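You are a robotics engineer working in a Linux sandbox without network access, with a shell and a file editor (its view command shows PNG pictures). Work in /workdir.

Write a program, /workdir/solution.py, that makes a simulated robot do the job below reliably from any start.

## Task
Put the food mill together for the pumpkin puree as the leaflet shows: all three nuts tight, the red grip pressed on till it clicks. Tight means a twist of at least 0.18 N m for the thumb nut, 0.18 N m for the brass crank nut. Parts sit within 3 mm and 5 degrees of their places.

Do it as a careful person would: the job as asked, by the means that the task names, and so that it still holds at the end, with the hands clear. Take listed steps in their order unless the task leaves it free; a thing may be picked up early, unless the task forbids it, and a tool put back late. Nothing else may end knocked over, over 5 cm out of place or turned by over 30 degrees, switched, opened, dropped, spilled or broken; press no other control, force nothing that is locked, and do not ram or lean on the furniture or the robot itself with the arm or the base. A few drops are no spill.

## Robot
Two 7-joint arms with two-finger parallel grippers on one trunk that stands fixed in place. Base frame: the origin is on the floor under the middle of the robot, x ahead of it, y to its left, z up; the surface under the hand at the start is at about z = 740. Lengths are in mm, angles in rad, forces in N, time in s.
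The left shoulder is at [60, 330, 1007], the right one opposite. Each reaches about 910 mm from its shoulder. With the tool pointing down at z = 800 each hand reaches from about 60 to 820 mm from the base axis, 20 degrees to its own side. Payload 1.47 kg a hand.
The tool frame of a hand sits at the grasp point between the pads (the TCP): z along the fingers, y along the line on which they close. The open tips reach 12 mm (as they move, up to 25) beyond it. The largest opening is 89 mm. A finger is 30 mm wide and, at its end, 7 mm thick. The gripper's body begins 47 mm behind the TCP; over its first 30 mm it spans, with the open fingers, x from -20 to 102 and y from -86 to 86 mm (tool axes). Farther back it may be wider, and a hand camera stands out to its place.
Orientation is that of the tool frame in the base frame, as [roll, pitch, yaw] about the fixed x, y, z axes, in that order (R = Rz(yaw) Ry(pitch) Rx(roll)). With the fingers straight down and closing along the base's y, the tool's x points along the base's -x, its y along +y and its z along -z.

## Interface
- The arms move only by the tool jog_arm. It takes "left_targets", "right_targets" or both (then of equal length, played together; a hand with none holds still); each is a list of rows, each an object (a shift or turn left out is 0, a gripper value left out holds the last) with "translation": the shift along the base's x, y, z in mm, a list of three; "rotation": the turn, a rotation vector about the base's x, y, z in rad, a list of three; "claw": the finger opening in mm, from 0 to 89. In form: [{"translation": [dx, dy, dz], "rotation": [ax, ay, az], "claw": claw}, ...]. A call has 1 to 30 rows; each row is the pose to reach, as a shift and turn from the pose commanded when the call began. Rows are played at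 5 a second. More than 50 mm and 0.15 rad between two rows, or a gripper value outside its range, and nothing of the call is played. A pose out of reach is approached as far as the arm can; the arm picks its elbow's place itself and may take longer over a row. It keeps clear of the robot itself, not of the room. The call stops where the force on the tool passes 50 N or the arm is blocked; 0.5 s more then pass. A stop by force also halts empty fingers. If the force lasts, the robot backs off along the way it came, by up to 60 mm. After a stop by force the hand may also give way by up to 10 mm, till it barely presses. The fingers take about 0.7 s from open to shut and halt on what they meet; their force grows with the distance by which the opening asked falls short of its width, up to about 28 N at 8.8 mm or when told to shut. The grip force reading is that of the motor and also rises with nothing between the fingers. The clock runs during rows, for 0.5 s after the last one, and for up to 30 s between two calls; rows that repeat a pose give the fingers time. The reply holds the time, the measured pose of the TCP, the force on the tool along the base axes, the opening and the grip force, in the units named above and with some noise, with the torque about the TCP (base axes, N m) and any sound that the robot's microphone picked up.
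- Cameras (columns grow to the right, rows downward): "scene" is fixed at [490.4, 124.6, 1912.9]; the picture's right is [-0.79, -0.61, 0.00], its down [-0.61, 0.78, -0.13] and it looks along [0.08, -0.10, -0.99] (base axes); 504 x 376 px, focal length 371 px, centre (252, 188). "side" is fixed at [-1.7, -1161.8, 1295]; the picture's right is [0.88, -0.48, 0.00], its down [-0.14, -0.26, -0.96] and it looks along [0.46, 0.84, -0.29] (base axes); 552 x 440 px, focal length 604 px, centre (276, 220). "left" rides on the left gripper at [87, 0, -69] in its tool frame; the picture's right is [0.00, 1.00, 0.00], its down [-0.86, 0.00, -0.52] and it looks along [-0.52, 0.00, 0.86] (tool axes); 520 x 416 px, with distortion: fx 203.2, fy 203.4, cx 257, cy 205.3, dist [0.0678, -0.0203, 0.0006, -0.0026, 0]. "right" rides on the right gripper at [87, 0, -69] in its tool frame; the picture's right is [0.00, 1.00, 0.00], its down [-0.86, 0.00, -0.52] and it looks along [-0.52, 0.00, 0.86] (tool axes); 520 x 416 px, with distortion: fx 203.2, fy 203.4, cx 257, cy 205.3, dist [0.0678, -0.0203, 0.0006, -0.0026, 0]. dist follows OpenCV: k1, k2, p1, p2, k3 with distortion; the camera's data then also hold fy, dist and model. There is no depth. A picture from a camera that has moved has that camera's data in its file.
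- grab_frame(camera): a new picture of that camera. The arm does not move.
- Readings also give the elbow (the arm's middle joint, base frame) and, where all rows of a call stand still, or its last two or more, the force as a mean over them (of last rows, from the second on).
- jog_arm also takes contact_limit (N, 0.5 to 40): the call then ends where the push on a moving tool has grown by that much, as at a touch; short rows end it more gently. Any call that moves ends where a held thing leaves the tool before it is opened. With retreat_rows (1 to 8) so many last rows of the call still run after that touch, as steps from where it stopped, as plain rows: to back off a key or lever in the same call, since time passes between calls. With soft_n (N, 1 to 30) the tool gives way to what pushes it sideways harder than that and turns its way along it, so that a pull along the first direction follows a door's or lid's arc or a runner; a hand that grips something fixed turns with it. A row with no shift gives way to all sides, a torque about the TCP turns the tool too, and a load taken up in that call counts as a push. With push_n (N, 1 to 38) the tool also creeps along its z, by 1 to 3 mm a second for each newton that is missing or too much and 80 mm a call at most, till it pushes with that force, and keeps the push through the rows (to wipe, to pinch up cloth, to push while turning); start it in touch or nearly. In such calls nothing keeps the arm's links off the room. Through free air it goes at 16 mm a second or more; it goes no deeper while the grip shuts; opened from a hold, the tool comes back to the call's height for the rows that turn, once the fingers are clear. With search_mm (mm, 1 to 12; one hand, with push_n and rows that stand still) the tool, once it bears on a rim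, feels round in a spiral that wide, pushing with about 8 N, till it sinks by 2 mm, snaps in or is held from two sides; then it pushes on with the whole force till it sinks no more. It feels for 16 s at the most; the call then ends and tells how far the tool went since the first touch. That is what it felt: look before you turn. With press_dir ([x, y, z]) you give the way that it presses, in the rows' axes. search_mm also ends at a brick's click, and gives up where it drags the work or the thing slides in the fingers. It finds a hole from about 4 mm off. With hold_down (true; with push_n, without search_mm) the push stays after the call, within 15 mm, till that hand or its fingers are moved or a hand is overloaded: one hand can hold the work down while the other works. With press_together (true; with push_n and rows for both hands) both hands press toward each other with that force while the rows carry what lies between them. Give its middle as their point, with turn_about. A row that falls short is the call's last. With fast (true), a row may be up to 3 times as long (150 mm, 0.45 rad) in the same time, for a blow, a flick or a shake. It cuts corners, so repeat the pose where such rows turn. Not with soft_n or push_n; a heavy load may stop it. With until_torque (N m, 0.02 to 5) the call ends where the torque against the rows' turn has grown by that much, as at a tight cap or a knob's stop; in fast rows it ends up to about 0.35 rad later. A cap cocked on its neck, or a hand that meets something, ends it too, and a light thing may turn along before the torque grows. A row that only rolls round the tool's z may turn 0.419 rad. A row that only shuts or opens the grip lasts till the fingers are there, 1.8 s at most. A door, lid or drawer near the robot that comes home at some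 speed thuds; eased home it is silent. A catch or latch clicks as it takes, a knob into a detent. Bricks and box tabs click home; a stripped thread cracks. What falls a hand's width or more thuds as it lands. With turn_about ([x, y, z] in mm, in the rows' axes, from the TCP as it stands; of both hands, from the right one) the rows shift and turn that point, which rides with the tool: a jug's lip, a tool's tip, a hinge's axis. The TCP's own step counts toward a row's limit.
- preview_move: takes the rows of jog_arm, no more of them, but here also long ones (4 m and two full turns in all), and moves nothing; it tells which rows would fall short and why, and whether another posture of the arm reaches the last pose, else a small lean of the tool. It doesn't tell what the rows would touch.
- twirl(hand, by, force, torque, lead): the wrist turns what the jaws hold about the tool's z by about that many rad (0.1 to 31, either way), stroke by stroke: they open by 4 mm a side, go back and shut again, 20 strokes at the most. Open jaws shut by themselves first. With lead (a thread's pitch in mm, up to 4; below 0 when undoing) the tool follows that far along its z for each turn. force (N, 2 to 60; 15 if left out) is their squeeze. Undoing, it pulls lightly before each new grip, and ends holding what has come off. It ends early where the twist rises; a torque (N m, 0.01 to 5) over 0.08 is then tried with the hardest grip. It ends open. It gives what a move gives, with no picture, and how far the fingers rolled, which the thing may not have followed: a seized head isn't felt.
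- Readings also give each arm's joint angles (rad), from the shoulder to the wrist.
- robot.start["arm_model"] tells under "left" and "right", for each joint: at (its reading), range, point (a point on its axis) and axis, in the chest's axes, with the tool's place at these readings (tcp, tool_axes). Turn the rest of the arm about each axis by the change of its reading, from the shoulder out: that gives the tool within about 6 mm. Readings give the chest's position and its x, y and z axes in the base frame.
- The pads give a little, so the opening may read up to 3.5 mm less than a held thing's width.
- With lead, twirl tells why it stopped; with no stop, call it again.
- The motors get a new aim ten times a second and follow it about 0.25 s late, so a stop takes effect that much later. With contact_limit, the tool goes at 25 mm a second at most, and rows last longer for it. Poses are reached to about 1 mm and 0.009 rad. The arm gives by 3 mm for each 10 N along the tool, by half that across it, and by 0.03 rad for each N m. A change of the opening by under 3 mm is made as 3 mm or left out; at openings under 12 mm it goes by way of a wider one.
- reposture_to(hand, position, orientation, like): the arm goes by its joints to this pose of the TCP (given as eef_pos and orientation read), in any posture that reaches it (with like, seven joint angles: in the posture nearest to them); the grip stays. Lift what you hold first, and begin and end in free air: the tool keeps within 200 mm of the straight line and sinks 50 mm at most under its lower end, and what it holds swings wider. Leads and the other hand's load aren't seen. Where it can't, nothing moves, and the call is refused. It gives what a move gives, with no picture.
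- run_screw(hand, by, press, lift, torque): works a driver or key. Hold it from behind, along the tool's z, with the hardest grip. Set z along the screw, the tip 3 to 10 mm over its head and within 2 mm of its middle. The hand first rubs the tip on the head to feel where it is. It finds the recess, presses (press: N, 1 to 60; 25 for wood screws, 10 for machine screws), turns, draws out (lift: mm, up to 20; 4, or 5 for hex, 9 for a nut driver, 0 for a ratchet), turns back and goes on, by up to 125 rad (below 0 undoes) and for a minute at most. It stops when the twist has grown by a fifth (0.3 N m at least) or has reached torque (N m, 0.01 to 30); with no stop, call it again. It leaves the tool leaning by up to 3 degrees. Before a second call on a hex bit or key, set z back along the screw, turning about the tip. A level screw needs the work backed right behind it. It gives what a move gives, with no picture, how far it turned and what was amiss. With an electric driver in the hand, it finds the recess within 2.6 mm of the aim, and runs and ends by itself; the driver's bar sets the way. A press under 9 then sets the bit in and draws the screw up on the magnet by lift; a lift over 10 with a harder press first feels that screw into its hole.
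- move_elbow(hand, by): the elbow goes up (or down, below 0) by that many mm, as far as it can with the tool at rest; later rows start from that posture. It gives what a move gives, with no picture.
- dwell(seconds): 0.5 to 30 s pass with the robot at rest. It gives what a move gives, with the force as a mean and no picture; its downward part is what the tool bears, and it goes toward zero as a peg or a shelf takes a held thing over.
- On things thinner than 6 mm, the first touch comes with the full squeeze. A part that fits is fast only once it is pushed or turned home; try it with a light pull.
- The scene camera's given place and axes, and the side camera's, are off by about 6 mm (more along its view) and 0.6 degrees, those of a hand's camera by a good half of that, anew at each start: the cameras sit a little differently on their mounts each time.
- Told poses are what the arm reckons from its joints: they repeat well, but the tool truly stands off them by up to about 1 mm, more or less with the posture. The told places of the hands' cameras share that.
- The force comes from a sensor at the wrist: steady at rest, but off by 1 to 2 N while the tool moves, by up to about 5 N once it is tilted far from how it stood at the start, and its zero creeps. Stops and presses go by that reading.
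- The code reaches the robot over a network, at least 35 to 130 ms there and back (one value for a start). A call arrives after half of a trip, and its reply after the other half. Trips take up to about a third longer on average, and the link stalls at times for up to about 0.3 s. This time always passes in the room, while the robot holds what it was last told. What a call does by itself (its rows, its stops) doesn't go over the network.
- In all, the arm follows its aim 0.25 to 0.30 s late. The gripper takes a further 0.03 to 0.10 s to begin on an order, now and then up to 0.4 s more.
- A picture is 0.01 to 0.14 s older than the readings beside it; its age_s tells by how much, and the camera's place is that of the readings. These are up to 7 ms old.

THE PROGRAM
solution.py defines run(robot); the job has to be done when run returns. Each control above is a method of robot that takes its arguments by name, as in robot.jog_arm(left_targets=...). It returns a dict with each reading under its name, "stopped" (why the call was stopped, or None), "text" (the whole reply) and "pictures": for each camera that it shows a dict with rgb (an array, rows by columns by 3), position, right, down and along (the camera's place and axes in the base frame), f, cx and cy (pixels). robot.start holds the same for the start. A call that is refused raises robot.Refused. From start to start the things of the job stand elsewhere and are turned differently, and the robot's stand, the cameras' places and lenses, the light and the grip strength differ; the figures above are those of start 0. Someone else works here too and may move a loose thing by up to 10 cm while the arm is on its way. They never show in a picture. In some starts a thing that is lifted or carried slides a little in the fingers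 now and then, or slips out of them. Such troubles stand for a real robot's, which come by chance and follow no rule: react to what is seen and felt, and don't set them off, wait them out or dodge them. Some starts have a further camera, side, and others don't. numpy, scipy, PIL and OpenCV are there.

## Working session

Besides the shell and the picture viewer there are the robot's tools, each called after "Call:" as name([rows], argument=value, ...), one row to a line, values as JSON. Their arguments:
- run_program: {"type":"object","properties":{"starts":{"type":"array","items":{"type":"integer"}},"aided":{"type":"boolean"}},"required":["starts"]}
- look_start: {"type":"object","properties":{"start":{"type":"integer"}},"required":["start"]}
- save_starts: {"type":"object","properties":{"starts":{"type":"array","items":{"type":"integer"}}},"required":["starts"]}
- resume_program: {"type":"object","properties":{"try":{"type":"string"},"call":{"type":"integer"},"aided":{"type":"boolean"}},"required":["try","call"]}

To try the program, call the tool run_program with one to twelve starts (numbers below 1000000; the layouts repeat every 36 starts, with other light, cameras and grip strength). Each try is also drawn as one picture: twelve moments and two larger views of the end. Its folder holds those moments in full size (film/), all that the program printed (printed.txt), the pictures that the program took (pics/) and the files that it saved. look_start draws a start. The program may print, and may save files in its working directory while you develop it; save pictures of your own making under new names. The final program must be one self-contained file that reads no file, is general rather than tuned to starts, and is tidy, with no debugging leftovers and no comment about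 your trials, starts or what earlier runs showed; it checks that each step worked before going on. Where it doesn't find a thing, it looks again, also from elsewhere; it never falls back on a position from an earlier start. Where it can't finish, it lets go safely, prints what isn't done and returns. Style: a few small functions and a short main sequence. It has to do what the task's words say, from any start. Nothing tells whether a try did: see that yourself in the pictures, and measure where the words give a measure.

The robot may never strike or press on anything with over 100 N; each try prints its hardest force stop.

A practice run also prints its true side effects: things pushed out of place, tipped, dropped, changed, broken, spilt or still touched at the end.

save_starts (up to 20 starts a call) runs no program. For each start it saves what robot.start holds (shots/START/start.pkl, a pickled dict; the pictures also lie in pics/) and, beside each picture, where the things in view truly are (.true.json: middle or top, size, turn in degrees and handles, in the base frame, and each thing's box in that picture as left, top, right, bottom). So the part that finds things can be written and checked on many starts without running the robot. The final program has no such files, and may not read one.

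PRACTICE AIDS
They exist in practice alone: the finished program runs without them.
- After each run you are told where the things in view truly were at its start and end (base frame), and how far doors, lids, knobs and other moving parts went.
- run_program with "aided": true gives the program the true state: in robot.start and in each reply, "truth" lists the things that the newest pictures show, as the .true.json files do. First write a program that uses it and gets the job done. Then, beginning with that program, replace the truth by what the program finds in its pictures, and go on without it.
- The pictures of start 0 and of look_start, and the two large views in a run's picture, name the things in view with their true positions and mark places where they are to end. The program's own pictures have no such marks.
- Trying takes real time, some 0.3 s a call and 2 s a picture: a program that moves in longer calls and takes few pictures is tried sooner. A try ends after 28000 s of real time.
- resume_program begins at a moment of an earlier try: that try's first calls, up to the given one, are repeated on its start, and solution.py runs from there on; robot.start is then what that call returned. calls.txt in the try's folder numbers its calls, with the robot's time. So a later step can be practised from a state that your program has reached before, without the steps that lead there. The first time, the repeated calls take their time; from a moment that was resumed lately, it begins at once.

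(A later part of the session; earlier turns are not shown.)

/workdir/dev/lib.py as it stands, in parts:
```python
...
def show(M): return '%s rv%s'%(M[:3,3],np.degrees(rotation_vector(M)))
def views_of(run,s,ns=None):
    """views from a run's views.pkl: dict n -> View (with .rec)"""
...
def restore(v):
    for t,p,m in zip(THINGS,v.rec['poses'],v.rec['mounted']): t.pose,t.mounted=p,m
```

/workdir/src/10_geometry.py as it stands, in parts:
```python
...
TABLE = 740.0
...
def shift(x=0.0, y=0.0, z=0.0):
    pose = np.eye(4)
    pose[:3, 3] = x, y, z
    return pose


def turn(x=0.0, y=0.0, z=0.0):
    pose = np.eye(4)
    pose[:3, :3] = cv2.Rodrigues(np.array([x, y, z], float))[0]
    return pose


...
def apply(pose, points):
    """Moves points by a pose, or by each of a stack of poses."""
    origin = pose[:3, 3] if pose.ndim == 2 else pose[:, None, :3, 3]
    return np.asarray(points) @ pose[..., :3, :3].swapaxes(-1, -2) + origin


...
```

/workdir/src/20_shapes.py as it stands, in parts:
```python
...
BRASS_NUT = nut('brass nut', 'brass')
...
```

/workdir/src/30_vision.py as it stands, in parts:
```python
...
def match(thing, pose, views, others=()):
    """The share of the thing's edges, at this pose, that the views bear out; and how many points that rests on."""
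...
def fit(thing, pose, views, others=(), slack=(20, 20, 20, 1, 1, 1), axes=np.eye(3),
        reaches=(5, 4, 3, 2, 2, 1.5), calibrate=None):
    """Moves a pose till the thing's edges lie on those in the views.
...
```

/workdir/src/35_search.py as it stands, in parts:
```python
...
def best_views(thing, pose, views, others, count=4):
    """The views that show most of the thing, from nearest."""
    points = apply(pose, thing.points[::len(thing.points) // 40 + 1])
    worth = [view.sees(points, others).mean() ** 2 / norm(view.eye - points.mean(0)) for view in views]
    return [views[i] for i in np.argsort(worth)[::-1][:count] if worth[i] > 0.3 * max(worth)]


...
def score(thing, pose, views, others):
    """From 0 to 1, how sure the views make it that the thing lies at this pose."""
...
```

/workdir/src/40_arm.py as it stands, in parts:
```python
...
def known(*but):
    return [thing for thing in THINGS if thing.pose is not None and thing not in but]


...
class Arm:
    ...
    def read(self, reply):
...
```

```bash
cd /workdir; cat src/35_search.py src/60_look.py
```

```text
# ---------------------------------------------------------------- finding things

CELL, LAYER = 3.0, 6.0
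TABLE_AREA = (230, -540), (980, 640)
LEAFLET_AREA = (680, -800), (960, 300)


class Sweep:
    """The views laid onto level planes, where they agree on the edges that lie at that height."""

    def __init__(self, views, area, others=()):
        self.views, self.layers = views, {}
        self.x, self.y = np.meshgrid(*(np.arange(low, high, CELL) for low, high in zip(*area)), indexing='ij')
        self.clear = [view.clear.copy() for view in views]
        for (view, clear), thing in product(zip(views, self.clear), others):
            view.blank(clear, thing)

    def layer(self, index):
        """Maps of the edges in each of eight directions (in percent), and of the paints, so many layers over the table."""
        if index not in self.layers:
            points = np.dstack([self.x, self.y, 0 * self.x + TABLE + index * LAYER])
            edges, paint, total = 0, {}, 0.15
            for view, clear in zip(self.views, self.clear):
                pixels = view.project(points).astype(np.float32)
                weight = sample(clear, pixels, cv2.INTER_NEAREST) * (300 / norm(points - view.eye, axis=2)) ** 3
                edges = edges + weight * edge_field(sample(view.image, pixels), 0.12)
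                paint = {k: paint.get(k, 0) + weight * sample(v, pixels) for k, v in view.paints.items()}
                total = total + weight
            edges = [np.pad((100 * edges / total * np.exp(-1j * a)).real.round().astype(np.int8), 80) for a in around(8)]
            self.layers[index] = edges, {k: np.float32(v / total) for k, v in paint.items()}
        return self.layers[index]

    def response(self, thing, pose):
        """How well the thing, at this pose about the origin, fits when moved over each cell."""
        edges = moved(pose, thing.outline(pose, (TABLE + 350) * UP))
        edges = edges[(abs(edges[:, 5]) < 0.9) & (edges[:, 2] < TABLE + 135)]
        edges = edges[::len(edges) // 100 + 1]
        rows, columns = self.x.shape
        total = np.zeros_like(self.x, np.int16)
        for x, y, z, dx, dy, _ in edges:
            i, j = 80 + round(x / CELL), 80 + round(y / CELL)
            maps = self.layer(round((z - TABLE) / LAYER))[0]
            total += maps[round(arctan2(dy, dx) * 8 / pi) % 8][i:i + rows, j:j + columns]
        total = total / np.float32(100 * len(edges))
        if thing.paint:
            paint = self.layer(round((np.percentile(edges[:, 2], 70) - TABLE) / LAYER))[1][thing.paint]
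            if thing.paint == 'dotted':
                return cv2.blur(paint, (33, 33))
            total = (total + 0.3) * np.minimum(2 * cv2.blur(paint, (5, 5)), 1)
        return total

    def clutter(self, points, floor):
        """For each set of points, how strongly the edges of things that rise over the floor show under it."""
        first = int((floor - TABLE) / LAYER + 1.4)
        strength = np.max([self.layer(first + k)[0] for k in range(3)], (0, 1)) / 100
        cells = (points[..., :2] - (self.x[0, 0], self.y[0, 0])) / CELL + 80.5
        i, j = np.moveaxis(np.clip(cells, 0, np.array(strength.shape) - 1).astype(int), -1, 0)
        return np.sqrt((strength[i, j] ** 4).mean(-1))

    def guesses(self, thing, tip, count, others, wrong):
        """The likeliest poses of the thing at this tip, at different places that other things leave free."""
        rises = (0, 7, 14) if thing in PARTS else (0,)
        poses = [shift(z=rise) @ rest(thing, attitude) for attitude in attitudes(thing, [tip]) for rise in rises]
        best, which = np.zeros_like(self.x), np.zeros(self.x.shape, int)
        for index, pose in enumerate(poses):
            response = self.response(thing, pose)
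            which[response > best] = index
            best = np.maximum(best, response)
        for x, y, _ in wrong:
            best[hypot(self.x - x, self.y - y) < 25] = 0
        while count and best.max() > 0.05:
            cell = np.unravel_index(best.argmax(), best.shape)
            best[hypot(self.x - self.x[cell], self.y - self.y[cell]) < 15] = 0
            pose = shift(self.x[cell], self.y[cell]) @ poses[which[cell]]
            if not taken(thing, pose, others):
                count -= 1
                yield pose


def taken(thing, pose, others):
    """Whether the thing at this pose would be where one of the others is."""
    middle = apply(pose, thing.middle)
    return any(norm(middle - other.place) < 300 if thing in LEAFLETS and other in LEAFLETS
               else any(piece.contains(apply(inv(other.pose), [middle]), 8)[0] for piece in other.shape)
               for other in others)


def on_table(thing, pose):
    """The pose, raised as far as it takes to keep the thing out of the table."""
    return shift(z=max(TABLE - apply(pose, thing.points)[:, 2].min(), 0)) @ pose


def rest(thing, attitude):
    """The thing in this attitude on the table, with its middle over the origin."""
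    return on_table(thing, attitude @ shift(*-np.array(thing.middle)))


def attitudes(thing, tips):
    for tip, yaw in product(radians(tips), thing.yaws):
        ways = around(int(max(1, np.sqrt(abs(sin(tip))) * (6 + thing.radius / 4 + 4 * abs(sin(tip))))))
        for toward in [yaw + pi / 2] if thing is CRANK else ways:
            yield turn(z=toward) @ turn(y=tip) @ turn(z=yaw - toward)


def best_views(thing, pose, views, others, count=4):
    """The views that show most of the thing, from nearest."""
    points = apply(pose, thing.points[::len(thing.points) // 40 + 1])
    worth = [view.sees(points, others).mean() ** 2 / norm(view.eye - points.mean(0)) for view in views]
    return [views[i] for i in np.argsort(worth)[::-1][:count] if worth[i] > 0.3 * max(worth)]


def paint_contrast(thing, pose, view):
    """How much more of the thing's paint shows within its outline than just round it."""
    area = np.zeros_like(view.clear)
    cv2.fillConvexPoly(area, cv2.convexHull(view.project(apply(pose, thing.points)).round().astype(np.int32)), 1)
    ring = cv2.dilate(area, np.ones((11, 11))) - cv2.dilate(area, np.ones((5, 5)))
    within, outside = (cv2.mean(view.paints[thing.paint], mask * view.clear)[0] for mask in (area, ring))
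    return within - 1.6 * outside


def score(thing, pose, views, others):
    """From 0 to 1, how sure the views make it that the thing lies at this pose."""
    lowest = apply(pose, thing.points)[:, 2].min() - TABLE
    if not views or not -9 < lowest < 25 or taken(thing, pose, others):
        return 0
    share = match(thing, pose, views, others)[0]
    if thing.paint:
        contrast = np.mean([paint_contrast(thing, pose, view) for view in views])
        share *= np.clip(contrast / {'white': 0.12, 'brass': 0.25}.get(thing.paint, 0.5), 0, 1)
    if thing is CRANK and tilt(pose) < 1:      # the bright top of its pin tells one end from the other
        top = apply(pose, [(PIN, 0, 25)])
        share *= 1 - 0.3 * np.mean([sample(view.paints['black'], view.project(top)[None]) for view in views])
    return share


def lookalikes(thing, pose):
    """Other poses at the same place that are easily taken for this one."""
    if thing is CRANK:
        return [pose @ about(thing.middle, turn(z=yaw) @ turn(y=dip) @ turn(x=roll))
                for yaw, dip, roll in product((0, pi), (-0.25, 0, 0.25), around(4 if thing.fallen else 1))]
    if thing is PADDLE:
        return [pose @ shift(z=CLIMB * yaw) @ turn(z=yaw) for yaw in radians((-60, -40, -20, 20, 40, 60))]
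    return [shift(*apply(pose, thing.middle)) @ attitude @ shift(*-np.array(thing.middle))
            for attitude in attitudes(thing, thing.tips) if thing.radius < 30]


def find(thing, sweep, others, count=6, slack=(20, 20, 6, 0.4, 0.4, 0.4), wrong=(), hints=()):
    """The best score that any pose of the thing gets in the sweep's views, and that pose."""
    def refine(pose):
        views = best_views(thing, pose, sweep.views, others)
        pose = fit(thing, pose, views, others, slack)
        return score(thing, pose, views, others), pose

    guesses = [pose for tip in thing.tips for pose in sweep.guesses(thing, tip, count, others, wrong)]
    best = max(map(refine, [*hints, *guesses]), key=lambda found: found[0], default=(0, None))
    if best[0] > 0.1:
        best = max([best, *map(refine, lookalikes(thing, best[1]))], key=lambda found: found[0])
    return best


# ---------------------------------------------------------------- looking round

FLAT = (20, 20, 0.01, 1e-5, 1e-5, 0.3)
NUDGES = np.array([shift(x, y) @ turn(z=yaw / 50)
                   for x, y, yaw in product(range(-18, 19, 2), range(-18, 19, 2), range(-8, 9))])
TURNS = np.array([turn(z=yaw) for yaw in sorted(wrap(around(240)), key=abs)])


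def nearest(arms, place):
    return min(arms, key=lambda arm: norm(arm.shoulder - place))


def overview(arms, attempt=0):
    """Views of the whole table, from other places at each attempt."""
    views = []
    for arm in arms:
        for x, y in (400, 300), (670, 320), (680, 150), (480, 70):
            place = np.array([x + 25 * sin(2 * attempt), (y - 40 * sin(attempt) ** 2) * np.sign(arm.shoulder[1]), 1000])
            arm.travel(hand_pose(place, 0, 0.3 + x / 3000), 89)
            views.append(arm.look())
    return views


def close_views(arm, place, way=0, low=False):
    """Two views from above of what lies at this place, set apart across this heading."""
    views, height = [], 820 if low else max([930] + [thing.place[2] + 75 for thing in known() if thing.mounted])
    sides = place[:2] - (70, 0) + np.outer((-1, 1), (-sin(way), cos(way))) * (50 if low else 80)
    for x, y in sorted(sides, key=lambda side: norm(side - arm.pose[:2, 3])):
        ahead = np.clip(x, 400, 750)
        pose = hand_pose((ahead, min(y, arm.wall - 135), height), 0, np.clip(0.45 + (x - ahead) / 280, 0, 0.75))
        lack = Ground(known()).overlaps(apply(pose, np.vstack(hand_points(89))))[-1]
        arm.travel(shift(z=max(lack + 15, 0)) @ pose, 89)
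        views.append(arm.look())
    return views


def calibrate(arm):
    """Corrects the arm's camera, and the bowl's pose, by three views of the bowl."""
    toward = (BOWL.place - arm.shoulder)[:2]
    place, views, results = (*arm.shoulder[:2] + toward * min(1, 640 / norm(toward)), 965), [], []
    for roll in -1.7, 0, 1.7:
        arm.travel(hand_pose(place, heading(toward) + roll), 89)
        views.append(arm.look())
    for depth in range(-10, 11, 5):
        arm.camera_error = shift(z=depth)
        pose = fit(BOWL, BOWL.pose, views, slack=FLAT, reaches=(10, 8, 6, 5, 4, 3, 2, 2), calibrate=arm)
        results.append((match(BOWL, pose, views)[0], pose, arm.camera_error))
    share, BOWL.pose, arm.camera_error = max(results, key=lambda result: result[0])
    return share > 0.45


def find_wall(views):
    """The y of the wall on the left: its foot is a dark line all along the table."""
    x, y = np.meshgrid(np.arange(420, 950, 6), np.arange(400, 900, 3))
    dips, across = [], np.ones((21, 1))
    for view in views:
        pixels = view.project(np.dstack([x, y, 0 * x + TABLE]))
        light = np.log(sample(view.image.mean(2), pixels) + 15)
        seen = cv2.erode(sample(view.clear, pixels, cv2.INTER_NEAREST), across)
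        dips.append(np.ma.masked_where(seen == 0, cv2.morphologyEx(light, cv2.MORPH_BLACKHAT, across)))
    dips = np.ma.hstack(dips)
    darkness = np.ma.median(dips, axis=1).filled(0) * (dips.count(1) > 40)
    return y[darkness.argmax(), 0] if darkness.max() > 0.15 else None


def find_fixtures(arms):
    """Finds the wall, the bowl and the leaflets and corrects the cameras; gives the views of the table."""
    for attempt in range(3):
        views, BOWL.pose = overview(arms, attempt), None
        share, BOWL.pose = find(BOWL, Sweep(views, TABLE_AREA), [], 3, FLAT)
        if share and all(calibrate(arm) for arm in arms[::-1]):
            break
    else:
        raise Failed('the bowl was not found')
    wall = find_wall([view for view in views if view.eye[1] > 0])
    for arm in arms:
        arm.wall = wall or arm.wall
    for leaflet in LEAFLETS:
        share, pose = find(leaflet, Sweep(views, LEAFLET_AREA, known()), known(), 2, FLAT)
        leaflet.pose = pose if share > 0.35 else None
    return views


def find_parts(views, first=None, wrong=()):
    """Finds all loose parts anew, beginning with first, which is not at any of the wrong places."""
    loose = sorted((part for part in PARTS if not part.mounted), key=lambda part: part is not first)
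    sweep = Sweep(views, TABLE_AREA, known(*loose))
    for part in loose:
        part.pose = None
    for part in loose:
        share, pose = find(part, sweep, known(), 12 if part in (PADDLE, SLEEVE, first) else 5,
                           wrong=wrong if part is first else ())
        part.pose = pose if share > (0.05 if part is first else 0.2) else None


def find_near(part, pose, reach, views):
    place = apply(pose, part.middle)[:2]
    return find(part, Sweep(views, (place - reach, place + reach), known()), known(), hints=[pose])


def settle(part, views):
    """Sets the part's pose upright, lying or overturned, if it is nearly so and the views agree with that about as well."""
    others, lean = known(part), tilt(part.pose)
    tip = min((tip for tip in radians(part.tips) if abs(sin(2 * tip)) < 0.3), key=lambda tip: abs(tip - lean))
    if abs(tip - lean) < 0.55:
        pose = about(part.place, turn(*unit(np.cross(UP, part.pose[:3, 2])) * (tip - lean))) @ part.pose
        lowered = shift(z=TABLE - apply(pose, part.points)[:, 2].min()) @ pose
        share, pose = best_fit(part, [pose, lowered], views, others, (5, 5, 5, 1e-4, 1e-4, 0.2))
        if share > match(part, part.pose, views, others)[0] - (0.12 if tip and abs(tip - lean) < 0.2 else 0.04):
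            part.pose = pose
    part.pose = on_table(part, part.pose)


def locate(arms, part):
    """Finds a loose part from close by, searching the table again where it is not there; gives the close views."""
    wrong = []
    for attempt in range(5):
        if part.pose is None:
            find_parts(overview(arms, attempt + 1), part, wrong)
        if part.pose is not None:
            place, pose, part.pose = part.place, part.pose, None
            arm = nearest(arms, place)
            views = close_views(arm, place, attempt)
            share, pose = find_near(part, pose, 125, views)
            if HOLDS[part] is NUT_HOLD and share > 0.15 and (share < 0.45 or tilt(pose) > 0.15 or part.fallen):
                views += close_views(arm, pose[:3, 3], heading(pose[:3, 2]), low=True)      # its collar shows edge-on
                share, pose = find_near(part, pose, 30, views)
            if share > 0.34 - 0.03 * attempt:
                part.pose = pose
                settle(part, views)
                return views
            if share < 0.2:
                wrong.append(place)
    raise Failed(f'the {part.name} was not found')


def refit_loose(arm, part, views):
    """Takes a last look, from right before the part, to update its pose and make sure of it."""
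    view, others = arm.look(), known(part)
    own = [earlier for earlier in views if earlier.arm is arm]      # the two arms differ a little on where things are
    lean = 1e-4 if min(abs(tilt(part.pose) - radians(part.tips))) < 0.002 else 0.1
    pose = fit(part, part.pose, [view, *own], others, (3, 3, 2 if own else 0.3, lean, lean, 0.1))
    if match(part, pose, [view], others)[0] < 0.2:
        raise Failed(f'the {part.name} is not where it was')
    part.pose = on_table(part, pose)


def move(thing, pose):
    """Gives the thing a new pose, and takes its riders along."""
    change = pose @ inv(thing.pose)
    for member in thing, *thing.riders:
        member.pose = change @ member.pose


def locate_mill(arms):
    """Finds the bowl again, in case it was moved; gives close views of it."""
    for attempt in range(4):
        views = close_views(nearest(arms, BOWL.place), BOWL.place, attempt)
        if refit_mill(views, 0.45 - 0.04 * attempt):
            return views
        share, pose = find(BOWL, Sweep(overview(arms, attempt), TABLE_AREA), [], 3, FLAT)
        if share > 0.2:
            move(BOWL, pose)
    raise Failed('the bowl was not found')


def refit_mill(views, least=0.3):
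    """Updates the mill's pose, which may have been nudged; tells whether the views bear it out."""
    others = known(BOWL, *BOWL.riders)
    if match(BOWL, BOWL.pose, views, others)[1] < 100:
        return True
    starts = likeliest(BOWL, BOWL.pose, views, others, about(BOWL.pose[:3, 3], NUDGES), 3)
    share, pose = best_fit(BOWL, [BOWL.pose, *starts], views, others, (3, 3, 0.01, 1e-5, 1e-5, 0.03))
    if share > least:
        move(BOWL, pose)
    return share > least


def refit_part(part, views):
    """Updates the pose of a part in the mill, which may have turned, dipped or gone down; tells whether it shows there.

    A single view is trusted with small turns only.
    """
    seat, dips = SEATS[part], (0, 0.1) if part is CRANK and not BRASS_NUT.done else (0,)
    starts = [part.pose] if part is PADDLE else [shift(z=-down) @ seat.pose for down in {0, seat.travel}]
    if part is CRANK or part is PADDLE and len(views) > 1:
        level = shift(*seat.pose[:3, 3]) @ turn(z=twist(part.pose))
        turns = about(level[:3, 3], TURNS if len(views) > 1 else TURNS[:41])
        for dip in dips:
            starts += [level @ turn(y=dip), *likeliest(part, level @ turn(y=dip), views, (), turns, 3)]
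    share, pose = best_fit(part, starts, views, known(part, *part.riders), (1, 1, 0.4 + seat.travel / 5, 0.01, 0.01, 0.02))
    if share < (0.35 if part is CRANK else 0.25):
        return False
    move(part, pose)
    return True


def inspect(arm, *parts):
    """Takes a look to update the poses of the mill and of these parts in it."""
    view = arm.look()
    if not refit_mill([view]):
        raise Failed('the bowl is not where it was')
    for part in parts:
        if not refit_part(part, [view]):
            raise Failed(f'the {part.name} is not in its place')


def refit_load(arm, view, gauged=False):
    """Updates how the part lies in the fingers, where it may have slid or swung, and takes it out of the view.

    A height that was gauged by touch is kept, for the picture tells little along its line of sight.
    """
    part, pads, results = arm.load, arm.pose @ shift(z=15), []
    for index, (slide, swing) in enumerate([(0, 0), *product((0, 4, 8), (0, -0.2, 0.2))]):
        start = shift(z=-slide) @ pads @ turn(y=swing) @ inv(pads) @ part.pose
        slack = (2, 0.7, 1, 0.03, 0.1, 0.03) if index else (2, 0.7, 0.4, 0.015, 0.015, 0.03)
        pose = fit(part, start, [view], slack=slack, axes=arm.pose[:3, :3], reaches=(6, 5, 4, 3, 2, 2))
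        results.append((match(part, pose, [view])[0] - 0.06 * bool(index), pose))
    pose = max(results, key=lambda result: result[0])[1]
    sight = unit(part.place - view.eye)
    part.pose = shift(*gauged * sight * (part.pose - pose)[2, 3] / min(sight[2], -0.3)) @ pose
    arm.held = inv(arm.pose) @ part.pose
    view.blank(view.clear, part)
```

```bash
cd /workdir; sed -n 60,217p src/20_shapes.py; cat dev/v2.py dev/lib.py dev/p3.py | head -120
```

```text
        return self.rims

    def skin(self, step):
        points = np.array(list(product(*(spread(*ends, step) for ends in zip(self.low, self.high)))))
        return apply(self.at, points[((points == self.low) | (points == self.high)).any(1)])

    def contains(self, points, margin):
        points = apply(self.back, points)
        x, y, z = np.moveaxis(np.maximum(self.low - points, points - self.high), -1, 0)
        return np.maximum(np.maximum(x, y), z) < margin


class Wire:
    """The edge of a thin sheet."""
    hole = False

    def __init__(self, *corners):
        self.rims = line(*corners)

    def edges(self, eye):
        return self.rims

    def skin(self, step):
        return self.rims[:, :3]

    def contains(self, points, margin):
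        return np.zeros(len(points), bool)


def bore(z, r, x=0):
    return Round(z, r, shift(x), hole=True)


@dataclass(eq=False)
class Thing:
    name: str
    shape: list
    middle: tuple           # a point on its axis, about where its bulk is
    paint: str = None       # a colour that tells it from the rest
    yaws: tuple = (0,)      # the turns about its z that are told apart in a search
    rests: tuple = (0,)     # how far from upright it may have been put down, in degrees
    spills: tuple = ()      # and how far it may land after a fall
    pose: np.ndarray = None
    mounted: bool = False
    done: bool = False      # mounted, and fastened if it has to be
    fallen: bool = False    # it may have had a fall
    riders = ()             # the mounted parts that move with it

    def __post_init__(self):
        self.points = np.vstack([piece.skin(4) for piece in self.shape if not piece.hole])
        self.radius = norm(self.points - self.middle, axis=1).max()
        self.box = Block(*np.c_[self.points.min(0), self.points.max(0)])

    @property
    def place(self):
        return apply(self.pose, self.middle)

    @property
    def tips(self):
        return self.rests + self.spills * self.fallen

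    def overturned(self, pose):
        return tilt(pose) > radians(max(self.rests) + 45)

    def hides(self, points, eye):
        """Which points it hides from eye, all in its own frame."""
        start = np.maximum(norm(points - self.middle, axis=1) - self.radius, 0)
        steps = start[:, None] + np.r_[0.8, 1.3, 2, 3, 4.5, np.arange(6, min(2 * self.radius, 240), 3)]
        rays = points[:, None] + unit(eye - points)[:, None] * steps[..., None]
        hit = self.box.contains(rays, 0)
        rays, inside = rays[hit], np.zeros(hit.sum(), bool)
        for piece in self.shape:
            inside = inside & ~piece.contains(rays, 0.2) if piece.hole else inside | piece.contains(rays, -0.2)
        hit[hit] = inside
        return hit.any(1)

    def outline(self, pose, eye):
        """The edges that show from eye when it is at pose, in its own frame."""
        eye = apply(inv(pose), eye)
        edges = np.vstack([piece.edges(eye) for piece in self.shape])
        return edges[~self.hides(edges[:, :3], eye)]


class Carrier(Thing):
    """The bowl or the crank. Its riders hide some of its edges; the bar and the grip add their own."""

    @property
    def riders(self):
        return [part for part in (PARTS if self is BOWL else [GRIP]) if part.mounted]

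    def outline(self, pose, eye):
        edges, fixed = super().outline(pose, eye), BAR if self is BOWL else GRIP
        if fixed.mounted:
            at = inv(self.pose) @ fixed.pose
            edges = np.vstack([edges, moved(at, fixed.outline(pose @ at, eye))])
        for part in self.riders:
            back = inv(part.pose) @ self.pose
            edges = edges[~part.hides(apply(back, edges[:, :3]), apply(back @ inv(pose), eye))]
        return edges


def nut(name, paint):
    shape = [Round((0, 5), 6, rims=(0,)), Round((5, 14, 15), (12.6, 12.6, 8), rims=(0, 1)), bore((0, 15), 3.15)]
    return Thing(name, shape, (0, 0, 9), paint, rests=(0, 45, 90), spills=(180,))


HANDLE = turn(z=radians(145)) @ shift(z=99) @ turn(y=pi / 2)
STUD, PIN, CLIMB = 106, 66, 7.2
BLADE = np.array([(55 * cos(a), 55 * sin(a), 1.6 + CLIMB * a) for a in np.linspace(0, radians(206), 40)])
BOWL = Carrier('bowl', [
    Round((29, 109.2), (65, 95.8), rims=(1,)), bore((33, 109.2), (62, 91.5)),
    Round((28, 33), 52.5, hole=True, rims=(1,)),
    Round((92, 115), 3.5, HANDLE, rims=()), Round((115, 200), 10.5, HANDLE),
    *[Block((91 * s, 118.7 * s), (-15, 15), (110, 113)) for s in (-1, 1)],
    *[Round((113, 131.5), 2.5, shift(STUD * s), rims=(1,)) for s in (-1, 1)],
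    *[Round((0, 9), 6, turn(z=a) @ shift(96), rims=(1,)) for a in around(3) - pi / 2],
    *[Round((0, 50), 3.5, turn(z=a) @ shift(97, 0, 7) @ turn(y=-0.5), rims=()) for a in around(3) - pi / 2],
], (0, 0, 80), yaws=around(72))
DISC = Thing('sieve disc', [
    Round((0, 3.3), 60.5, rims=()), Round((3.3, 21), 9, rims=()),
    Wire(*[(55.2 * cos(a), 55.2 * sin(a), 3.4) for a in spread(0, 2 * pi, 0.08)]),
], (0, 0, 5), 'dotted')
PADDLE = Thing('paddle', [
    Round((0, 29.7), 13.3, rims=(1,)), Round((29.7, 87.5), 5.8), Block((-3.7, 3.7), (-3.7, 3.7), (87.5, 97.8)),
    Round((97.8, 108), 3, rims=(1,)), Wire(BLADE[0] / (4, 4, 1), *BLADE, BLADE[-1] / (4, 4, 1)),
], (0, 0, 25), yaws=around(12), rests=(0, 15), spills=(97, 120))
SLEEVE = Thing('sleeve', [Round((0, 47), 11), bore((0, 47), 6.2)], (0, 0, 23.5), 'white', rests=(0, 90))
BAR = Thing('cross bar', [Block((-119, 119), (-14, 14), (0, 6)), bore((0, 6), 6.3),
                          bore((0, 6), 3.5, -STUD), bore((0, 6), 3.5, STUD)], (0, 0, 3), yaws=around(72) / 2)
CRANK = Carrier('crank', [Block((-12.5, 78.5), (-12, 12), (0, 10)), Round((10, 25), 4, shift(PIN)),
                          Block((-3.85, 3.85), (-3.85, 3.85), (0, 10), hole=True)],
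                (33, 0, 5), 'black', around(48), spills=(90,))
GRIP = Thing('red grip', [Round((0, 14, 26, 33, 39.9), (10, 11.4, 13.7, 14, 11)), bore((0, 20), 4)],
             (0, 0, 24), 'red', rests=(0, 83), spills=(180,))
THUMB_NUTS = nut('first thumb nut', 'black'), nut('second thumb nut', 'black')
BRASS_NUT = nut('brass nut', 'brass')
LEAFLETS = [Thing('leaflet', [Block((0, 3), (-210, 210), (0, 306), turn(y=radians(30)))], (0, 0, 0),
                  yaws=radians(np.arange(-12, 13, 1.5))) for _ in range(2)]
PARTS = DISC, PADDLE, BAR, CRANK, GRIP, BRASS_NUT, *THUMB_NUTS, SLEEVE
THINGS = BOWL, *LEAFLETS, *PARTS


def fingertip(gap):
    """How far the fingers reach beyond the tool's origin."""
    return 55 * cos(np.arcsin((gap - 18.4) / 110)) - 30.2


@lru_cache
def hand_shape(gap):
    """Boxes round the two fingers, then round their links, the body, the camera and the wrist."""
    tip, half = fingertip(gap), gap / 2
    return [*[Block((-15, 15), (s * half, s * (half + 8)), (tip - 25, tip)) for s in (-1, 1)],
            *[Block((-15, 15), (s * half, s * (half + 16)), (tip - 60, tip - 25)) for s in (-1, 1)],
            *[Block((-18, 18), (s * half, s * (half + 40)), (tip - 90, tip - 55)) for s in (-1, 1)],
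            Block((-20, 20), (-55, 55), (-77, -47)), Block((20, 104), (-18, 18), (-140, -47)),
            Block((-40, 40), (-55, 55), (-150, -77)), Block((-60, 45), (-42, 42), (-290, -100))]


exec(open('/workdir/dev/lib.py').read())
# v2.py run:start:n:name:size ...  (crop round the thing's true place)
NM={'BOWL':'food mill bowl','DISC':'sieve disc','PADDLE':'mill paddle','BAR':'cross bar','CRANK':'mill crank','GRIP':'crank grip','BRASS_NUT':'brass crank nut','SLEEVE':'bearing sleeve','0':'thumb nut','1':'thumb nut'}
ims=[]
for a in sys.argv[1:]:
    run,s,n,name,size=a.split(':'); n=int(n); size=float(size)
    v=views_of(run,s,[n])[n]; restore(v)
    if ',' in name: c=np.array(eval(name),float); t=None
    else:
        t=globals()[name] if name in globals() else THUMB_NUTS[int(name)]
        T=v.rec['truth'][NM[name]]; c=np.array(min(T,key=lambda x:norm(np.array(x['centre'])-(t.place if t.pose is not None else 0)))['centre'])
    u=v.project(c); k=400/size; A=np.array([[k,0,200-u[0]*k],[0,k,200-u[1]*k]])
    im=cv2.warpAffine(v.lens['rgb'][...,::-1],A,(400,400),flags=cv2.INTER_CUBIC)
    if t is not None and t.pose is not None:
        for q in v.project(apply(t.pose,shown_edges(t,t.pose,v,known(t))[:,:3]))*k+A[:,2]: cv2.circle(im,tuple(np.round(q*8).astype(int)),8,(0,255,0),-1,cv2.LINE_AA,3)
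    cv2.putText(im,a,(5,15),0,.5,(0,255,255)); ims.append(im)
sheet(ims,min(len(ims),3))
import sys,glob,pickle,time,types
sys.path.insert(0,'/workdir/dev')
exec(''.join(open(f).read() for f in sorted(glob.glob('/workdir/src/[1-8]*.py'))))
np.set_printoptions(precision=2,suppress=True,linewidth=200)
from truth import things
def fake(): return types.SimpleNamespace(camera_error=np.eye(4),gap=89,pose=None)
class FA:
    def __init__(s): s.camera_error=np.eye(4); s.gap=89
def load(f,gap=None):
    S=pickle.load(open(f,'rb')); A={'left':FA(),'right':FA()}; V={}
    for k,p in S.items():
        if p['cam'] not in A: continue
        a=A[p['cam']]; a.pose=shift(*p['pose'][0]); a.pose[:3,:3]=p['pose'][1]; a.gap=p.get('gap',(gap or {}).get(k,89))
        V[k]=View(p,a)
    return V,A
def overlay(v,items,size=None,out=400,others=(),full=False):
    us=[v.project(apply(M,shown_edges(t,M,v,[o for o in others if o is not t])[:,:3])) for t,M in items]; u=np.vstack(us)
    im=v.lens['rgb'][...,::-1].copy()
    if full:
        s=full; A=np.array([[s,0,(s-1)/2],[0,s,(s-1)/2]],float); sz=(int(520*s),int(416*s))
        im[(v.clear==0)&(cv2.dilate(v.clear,np.ones((3,3)))>0)]=(255,0,0)
    else:
        c=v.project(apply(items[0][1],items[0][0].middle)); size=size or (np.abs(u-c).max()*2+16 if len(u) else 60); s=out/size; sz=(out,out)
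        A=np.array([[s,0,out/2-c[0]*s],[0,s,out/2-c[1]*s]])
    im=cv2.warpAffine(im,A,sz,flags=cv2.INTER_CUBIC)
    for q in u*s+A[:,2]: cv2.circle(im,tuple(np.round(q*8).astype(int)),6 if full else 9,(0,255,0),-1,cv2.LINE_AA,3)
    return im
def sheet(ims,cols,name='a'):
    ims=list(ims)+[ims[0]*0]*(-len(ims)%cols)
    cv2.imwrite(f'/workdir/v/{name}.png',np.vstack([np.hstack(ims[i:i+cols]) for i in range(0,len(ims),cols)]))
def true_bowl(s):
    t=[t for t in things(s) if t['name']=='food mill bowl'][0]
    return shift(*t['centre'][:2],740)@turn(z=radians(t['yaw']))@shift(25.5,-11)
def show(M): return '%s rv%s'%(M[:3,3],np.degrees(rotation_vector(M)))
def views_of(run,s,ns=None):
    """views from a run's views.pkl: dict n -> View (with .rec)"""
    f=open(f'/workdir/runs/{run}_start{s}/views.pkl','rb'); V={}; A={'left':FA(),'right':FA()}
    while True:
        try: r=pickle.load(f)
        except EOFError: break
        if ns is not None and r['n'] not in ns: continue
        p=dict(r['picture']); p['rgb']=cv2.imdecode(p['rgb'],1); a=FA(); a.pose=r['pose']; a.gap=r['gap']; a.camera_error=r['error']
        v=View(p,a); v.rec=r; V[r['n']]=v
    return V
def restore(v):
    for t,p,m in zip(THINGS,v.rec['poses'],v.rec['mounted']): t.pose,t.mounted=p,m
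exec(open('/workdir/dev/lib.py').read())
def mkarms(s,wall=None):
    st=pickle.load(open(f'/workdir/shots/{s%36}/start.pkl','rb')); rb=types.SimpleNamespace(start=st)
    arms=Arm(rb,'left'),Arm(rb,'right'); arms[0].other,arms[1].other=arms[1],arms[0]
    for a in arms: a.wall=wall or 600
    return arms
if __name__=='__main__':
    V=views_of('024',40,[434,436,439]); restore(V[439]); arms=mkarms(40,596)
    part=CRANK; views=[V[434],V[436]]
    sweep=Sweep(views,(part.place[:2]-90,part.place[:2]+90),known())
    hold=HOLDS[part]; ground=Ground(known(part)); floor=max(apply(part.pose,part.points)[:,2].min(),TABLE)
    G,C=map(np.array,zip(*hold.grasps(part.pose,floor))); H=part.pose@G; goal=SEATS[part].pose
    cl=sweep.clutter(apply(H,hand_points(hold.opening)[0]),floor); a=arms[0]
    e1=effort(a,H,ground,hold.opening,40); e2=effort(a,H@APPROACH,ground,hold.opening,40); e3=effort(a,goal@G,ground,hold.opening,46)
    for i in range(len(G)): print(G[i][:3,3].round(0),'%.2f cl %.2f e %.2f %.2f %.2f'%(C[i],cl[i],e1[i],e2[i],e3[i]), np.degrees(twist(G[i]@DOWN)).round())
```

```bash
cd /workdir; export OMP_NUM_THREADS=1; awk '$1>=505 && $1<=521' runs/042_start105/log.txt | grep look; python dev/v2.py 042:105:515:592,-316,748:70 042:105:517:592,-316,748:70 042:105:513:592,-316,748:70 042:105:521:592,-316,748:70 042:105:528:611,-11,917:90 042:105:547:610,-12,880:70
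```

```text
 505 t806 w1611     look right
 508 t816 w1628     look right
 510 t818 w1631     look right
 513 t822 w1638     look right
 517 t827 w1643     look right
 521 t836 w1658     look rightTraceback (most recent call last):
  File "/workdir/dev/v2.py", line 7, in <module>
    v=views_of(run,s,[n])[n]; restore(v)
      ~~~~~~~~~~~~~~~~~~~^^^
KeyError: 515
```

View /workdir/v/a.png

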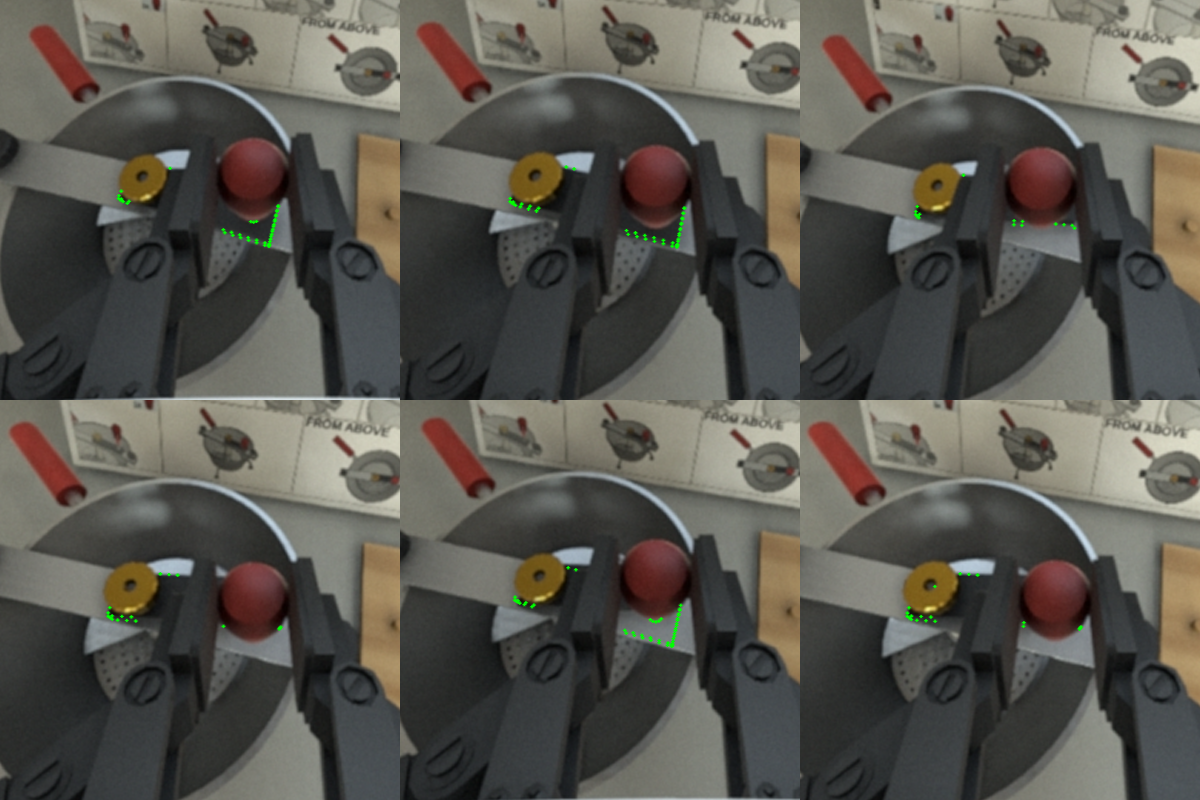

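```bash
cd /workdir; export OMP_NUM_THREADS=1; python dev/v2.py 042:105:510:592,-316,748:70 042:105:517:592,-316,748:70 042:105:513:592,-316,748:70 042:105:521:592,-316,748:70 042:105:528:611,-11,917:90 042:105:547:610,-12,880:70
cat > dev/n1.py <<'E'
exec(open('/workdir/dev/lib.py').read())
V=views_of('042',105,[508,510,513,517]); restore(V[517]); views=list(V.values()); part=BRASS_NUT; part.fallen=True; part.pose=None
for tip,z in ((0,735),(0,740),(180,755)):
    p=shift(592,-316,z)@turn(y=radians(tip))
    for slack in (20,20,6,.4,.4,.4),(5,5,0.3,1e-3,1e-3,.2):
        vs=best_views(part,p,views,known()); q=fit(part,p,vs,known(),slack)
        print(tip,z,show(q),'low %.1f'%(apply(q,part.points)[:,2].min()-TABLE),match(part,q,vs,known()),score(part,q,vs,known()),[round(match(part,q,[v],known())[0],2) for v in views])
E
python dev/n1.py; sed -n 95,190p src/30_vision.py
```

```text
0 735 [ 591.84 -315.65  735.08] rv[3.81 1.78 1.53] low -5.4 (np.float64(0.5903437850657396), 247) 0.5903437850657396 [np.float64(0.6), np.float64(0.54), np.float64(0.46), np.float64(0.52)]
0 735 [ 592.24 -316.49  734.99] rv[0.   0.   0.15] low -5.0 (np.float64(0.5934257289967318), 248) 0.5934257289967318 [np.float64(0.56), np.float64(0.55), np.float64(0.46), np.float64(0.55)]
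0 740 [ 591.84 -316.25  735.29] rv[1.33 1.8  1.24] low -4.9 (np.float64(0.6009316127952763), 247) 0.6009316127952763 [np.float64(0.58), np.float64(0.55), np.float64(0.45), np.float64(0.57)]
0 740 [ 592.4  -316.47  739.7 ] rv[ 0.    0.   -0.19] low -0.3 (np.float64(0.5211212990384745), 247) 0.5211212990384745 [np.float64(0.49), np.float64(0.48), np.float64(0.43), np.float64(0.47)]
180 755 [ 592.52 -316.42  753.12] rv[   3.27 -178.8    -2.3 ] low -2.1 (np.float64(0.5595188858472415), 336) 0.5595188858472415 [np.float64(0.53), np.float64(0.52), np.float64(0.53), np.float64(0.48)]
180 755 [ 592.18 -316.37  754.58] rv[   0.01 -180.     -0.  ] low -0.4 (np.float64(0.5373807748968756), 337) 0.5373807748968756 [np.float64(0.51), np.float64(0.49), np.float64(0.52), np.float64(0.45)]


def edge_offsets(view, thing, edges, reach):
    """For each model edge point: its pixel, its normal, and the offset and quality of the edge seen there."""
    pixels = view.project(edges[:, :3])
    along = unit(view.project(edges[:, :3] + 0.1 * edges[:, 3:]) - pixels)
    normal = along[:, ::-1] * (-1, 1)
    steps = np.arange(-reach - 1, reach + 1.1, 0.5)
    across = pixels[:, None] + normal[:, None] * steps[:, None]
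    image = view.dots if thing.paint == 'dotted' else view.image
    left, mid, right = (sample(image, across + side * along[:, None], cv2.INTER_CUBIC) for side in (-1, 0, 1))
    profile = (left + mid + right) / 3
    level = profile.mean((1, 2))[:, None] + 15
    slope = norm(profile[:, 2:] - profile[:, :-2], axis=2) / level
    skew = norm(right - left, axis=2)[:, 1:-1] / 2 / level
    quality = np.clip((slope ** 2 - 2 * skew ** 2) / (slope ** 2 + 0.06 ** 2), 0, 1)[:, 1:-1]
    peaks = (slope[:, 1:-1] >= slope[:, :-2]) & (slope[:, 1:-1] > slope[:, 2:])
    merit = peaks * quality * slope[:, 1:-1] ** 0.3 * np.exp(-(steps[2:-2] / reach) ** 2)
    rows, best = np.arange(len(edges)), merit.argmax(1)
    a, b, c = (slope[rows, best + k] for k in range(3))
    offset = steps[best + 2] + 0.25 * np.clip((a - c) / np.minimum(a - 2 * b + c, -1e-6), -1, 1)
    return pixels, normal, offset, (peaks * quality)[rows, best]


def shown_edges(thing, pose, view, others):
    edges = thing.outline(pose, view.eye)
    return edges[view.sees(apply(pose, edges[:, :3]), others)]


def match(thing, pose, views, others=()):
    """The share of the thing's edges, at this pose, that the views bear out; and how many points that rests on."""
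    found = [np.zeros(0)]
    for view in views:
        edges = shown_edges(thing, pose, view, others)
        if len(edges):
            _, _, offset, quality = edge_offsets(view, thing, moved(pose, edges), 2)
            found.append(quality * np.exp(-(offset / 1.1) ** 2))
    found = np.concatenate(found)
    return found.sum() / (len(found) + 10), len(found)


def fit(thing, pose, views, others=(), slack=(20, 20, 20, 1, 1, 1), axes=np.eye(3),
        reaches=(5, 4, 3, 2, 2, 1.5), calibrate=None):
    """Moves a pose till the thing's edges lie on those in the views.

    slack is how far it may shift along and turn about the axes. The camera of the arm
    named by calibrate is corrected along with it.
    """
    stiffness = np.diag(1 / np.r_[slack, [4, 4, 4, 0.01, 0.01, 0.01] if calibrate else []] ** 2)
    total = np.zeros(len(stiffness))
    for step, reach in enumerate(reaches):
        if step % 2 == 0:
            shown = [shown_edges(thing, pose, view, others) for view in views]
        middle = apply(pose, thing.middle)
        matrix, pull = stiffness.copy(), -stiffness @ total
        for view, edges in zip(views, shown):
            if len(edges) == 0:
                continue
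            edges = moved(pose, edges)
            points = edges[:, :3]
            pixels, normal, offset, quality = edge_offsets(view, thing, edges, reach)
            weight = quality * np.maximum(1 - (offset / reach) ** 2, 0) ** 2
            slope = ((view.project(points + 0.01 * np.eye(3)[:, None]) - pixels) * normal).sum(2).T * 100
            columns = [slope @ axes, np.cross(points - middle, slope) @ axes]
            if calibrate:
                own = -view.camera[:3, :3] * (view.arm is calibrate)
                columns += [slope @ own, np.cross(points - view.eye, slope) @ own]
            jacobian = np.hstack(columns)
            matrix += jacobian.T @ (jacobian * weight[:, None])
            pull += jacobian.T @ (weight * offset)
        change = np.linalg.solve(matrix, pull)
        total += change
        pose = shift(*axes @ change[:3]) @ about(middle, turn(*axes @ change[3:6])) @ pose
        if calibrate:
            calibrate.camera_error = calibrate.camera_error @ shift(*change[6:9]) @ turn(*change[9:])
    return pose


def best_fit(thing, starts, views, others, slack):
    """The best match that a fit from any of these poses comes to, and its pose."""
    poses = [fit(thing, start, views, others, slack) for start in starts]
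    return max(((match(thing, pose, views, others)[0], pose) for pose in poses), key=lambda found: found[0])


def likeliest(thing, pose, views, others, changes, count):
    """Of the poses that these changes make of pose, so many whose edges run best along those in the views."""
    total = np.zeros(len(changes))
    for view in views:
        edges = moved(pose, shown_edges(thing, pose, view, others))
        if len(edges):
            edges = edges[::len(edges) // 150 + 1]
            run = unit(view.project(edges[:, :3] + 0.1 * edges[:, 3:]) - view.project(edges[:, :3])) @ (1j, 1)
            field = edge_field(view.image, 0.04) * view.clear
            field = cv2.GaussianBlur(np.dstack([field.real, field.imag]).astype(np.float32), (0, 0), 1)
            total += (sample(field, view.project(apply(changes, edges[:, :3]))) @ (1, -1j) @ run ** 2).real
    return changes[total.argsort()[::-1][:count]] @ pose
```

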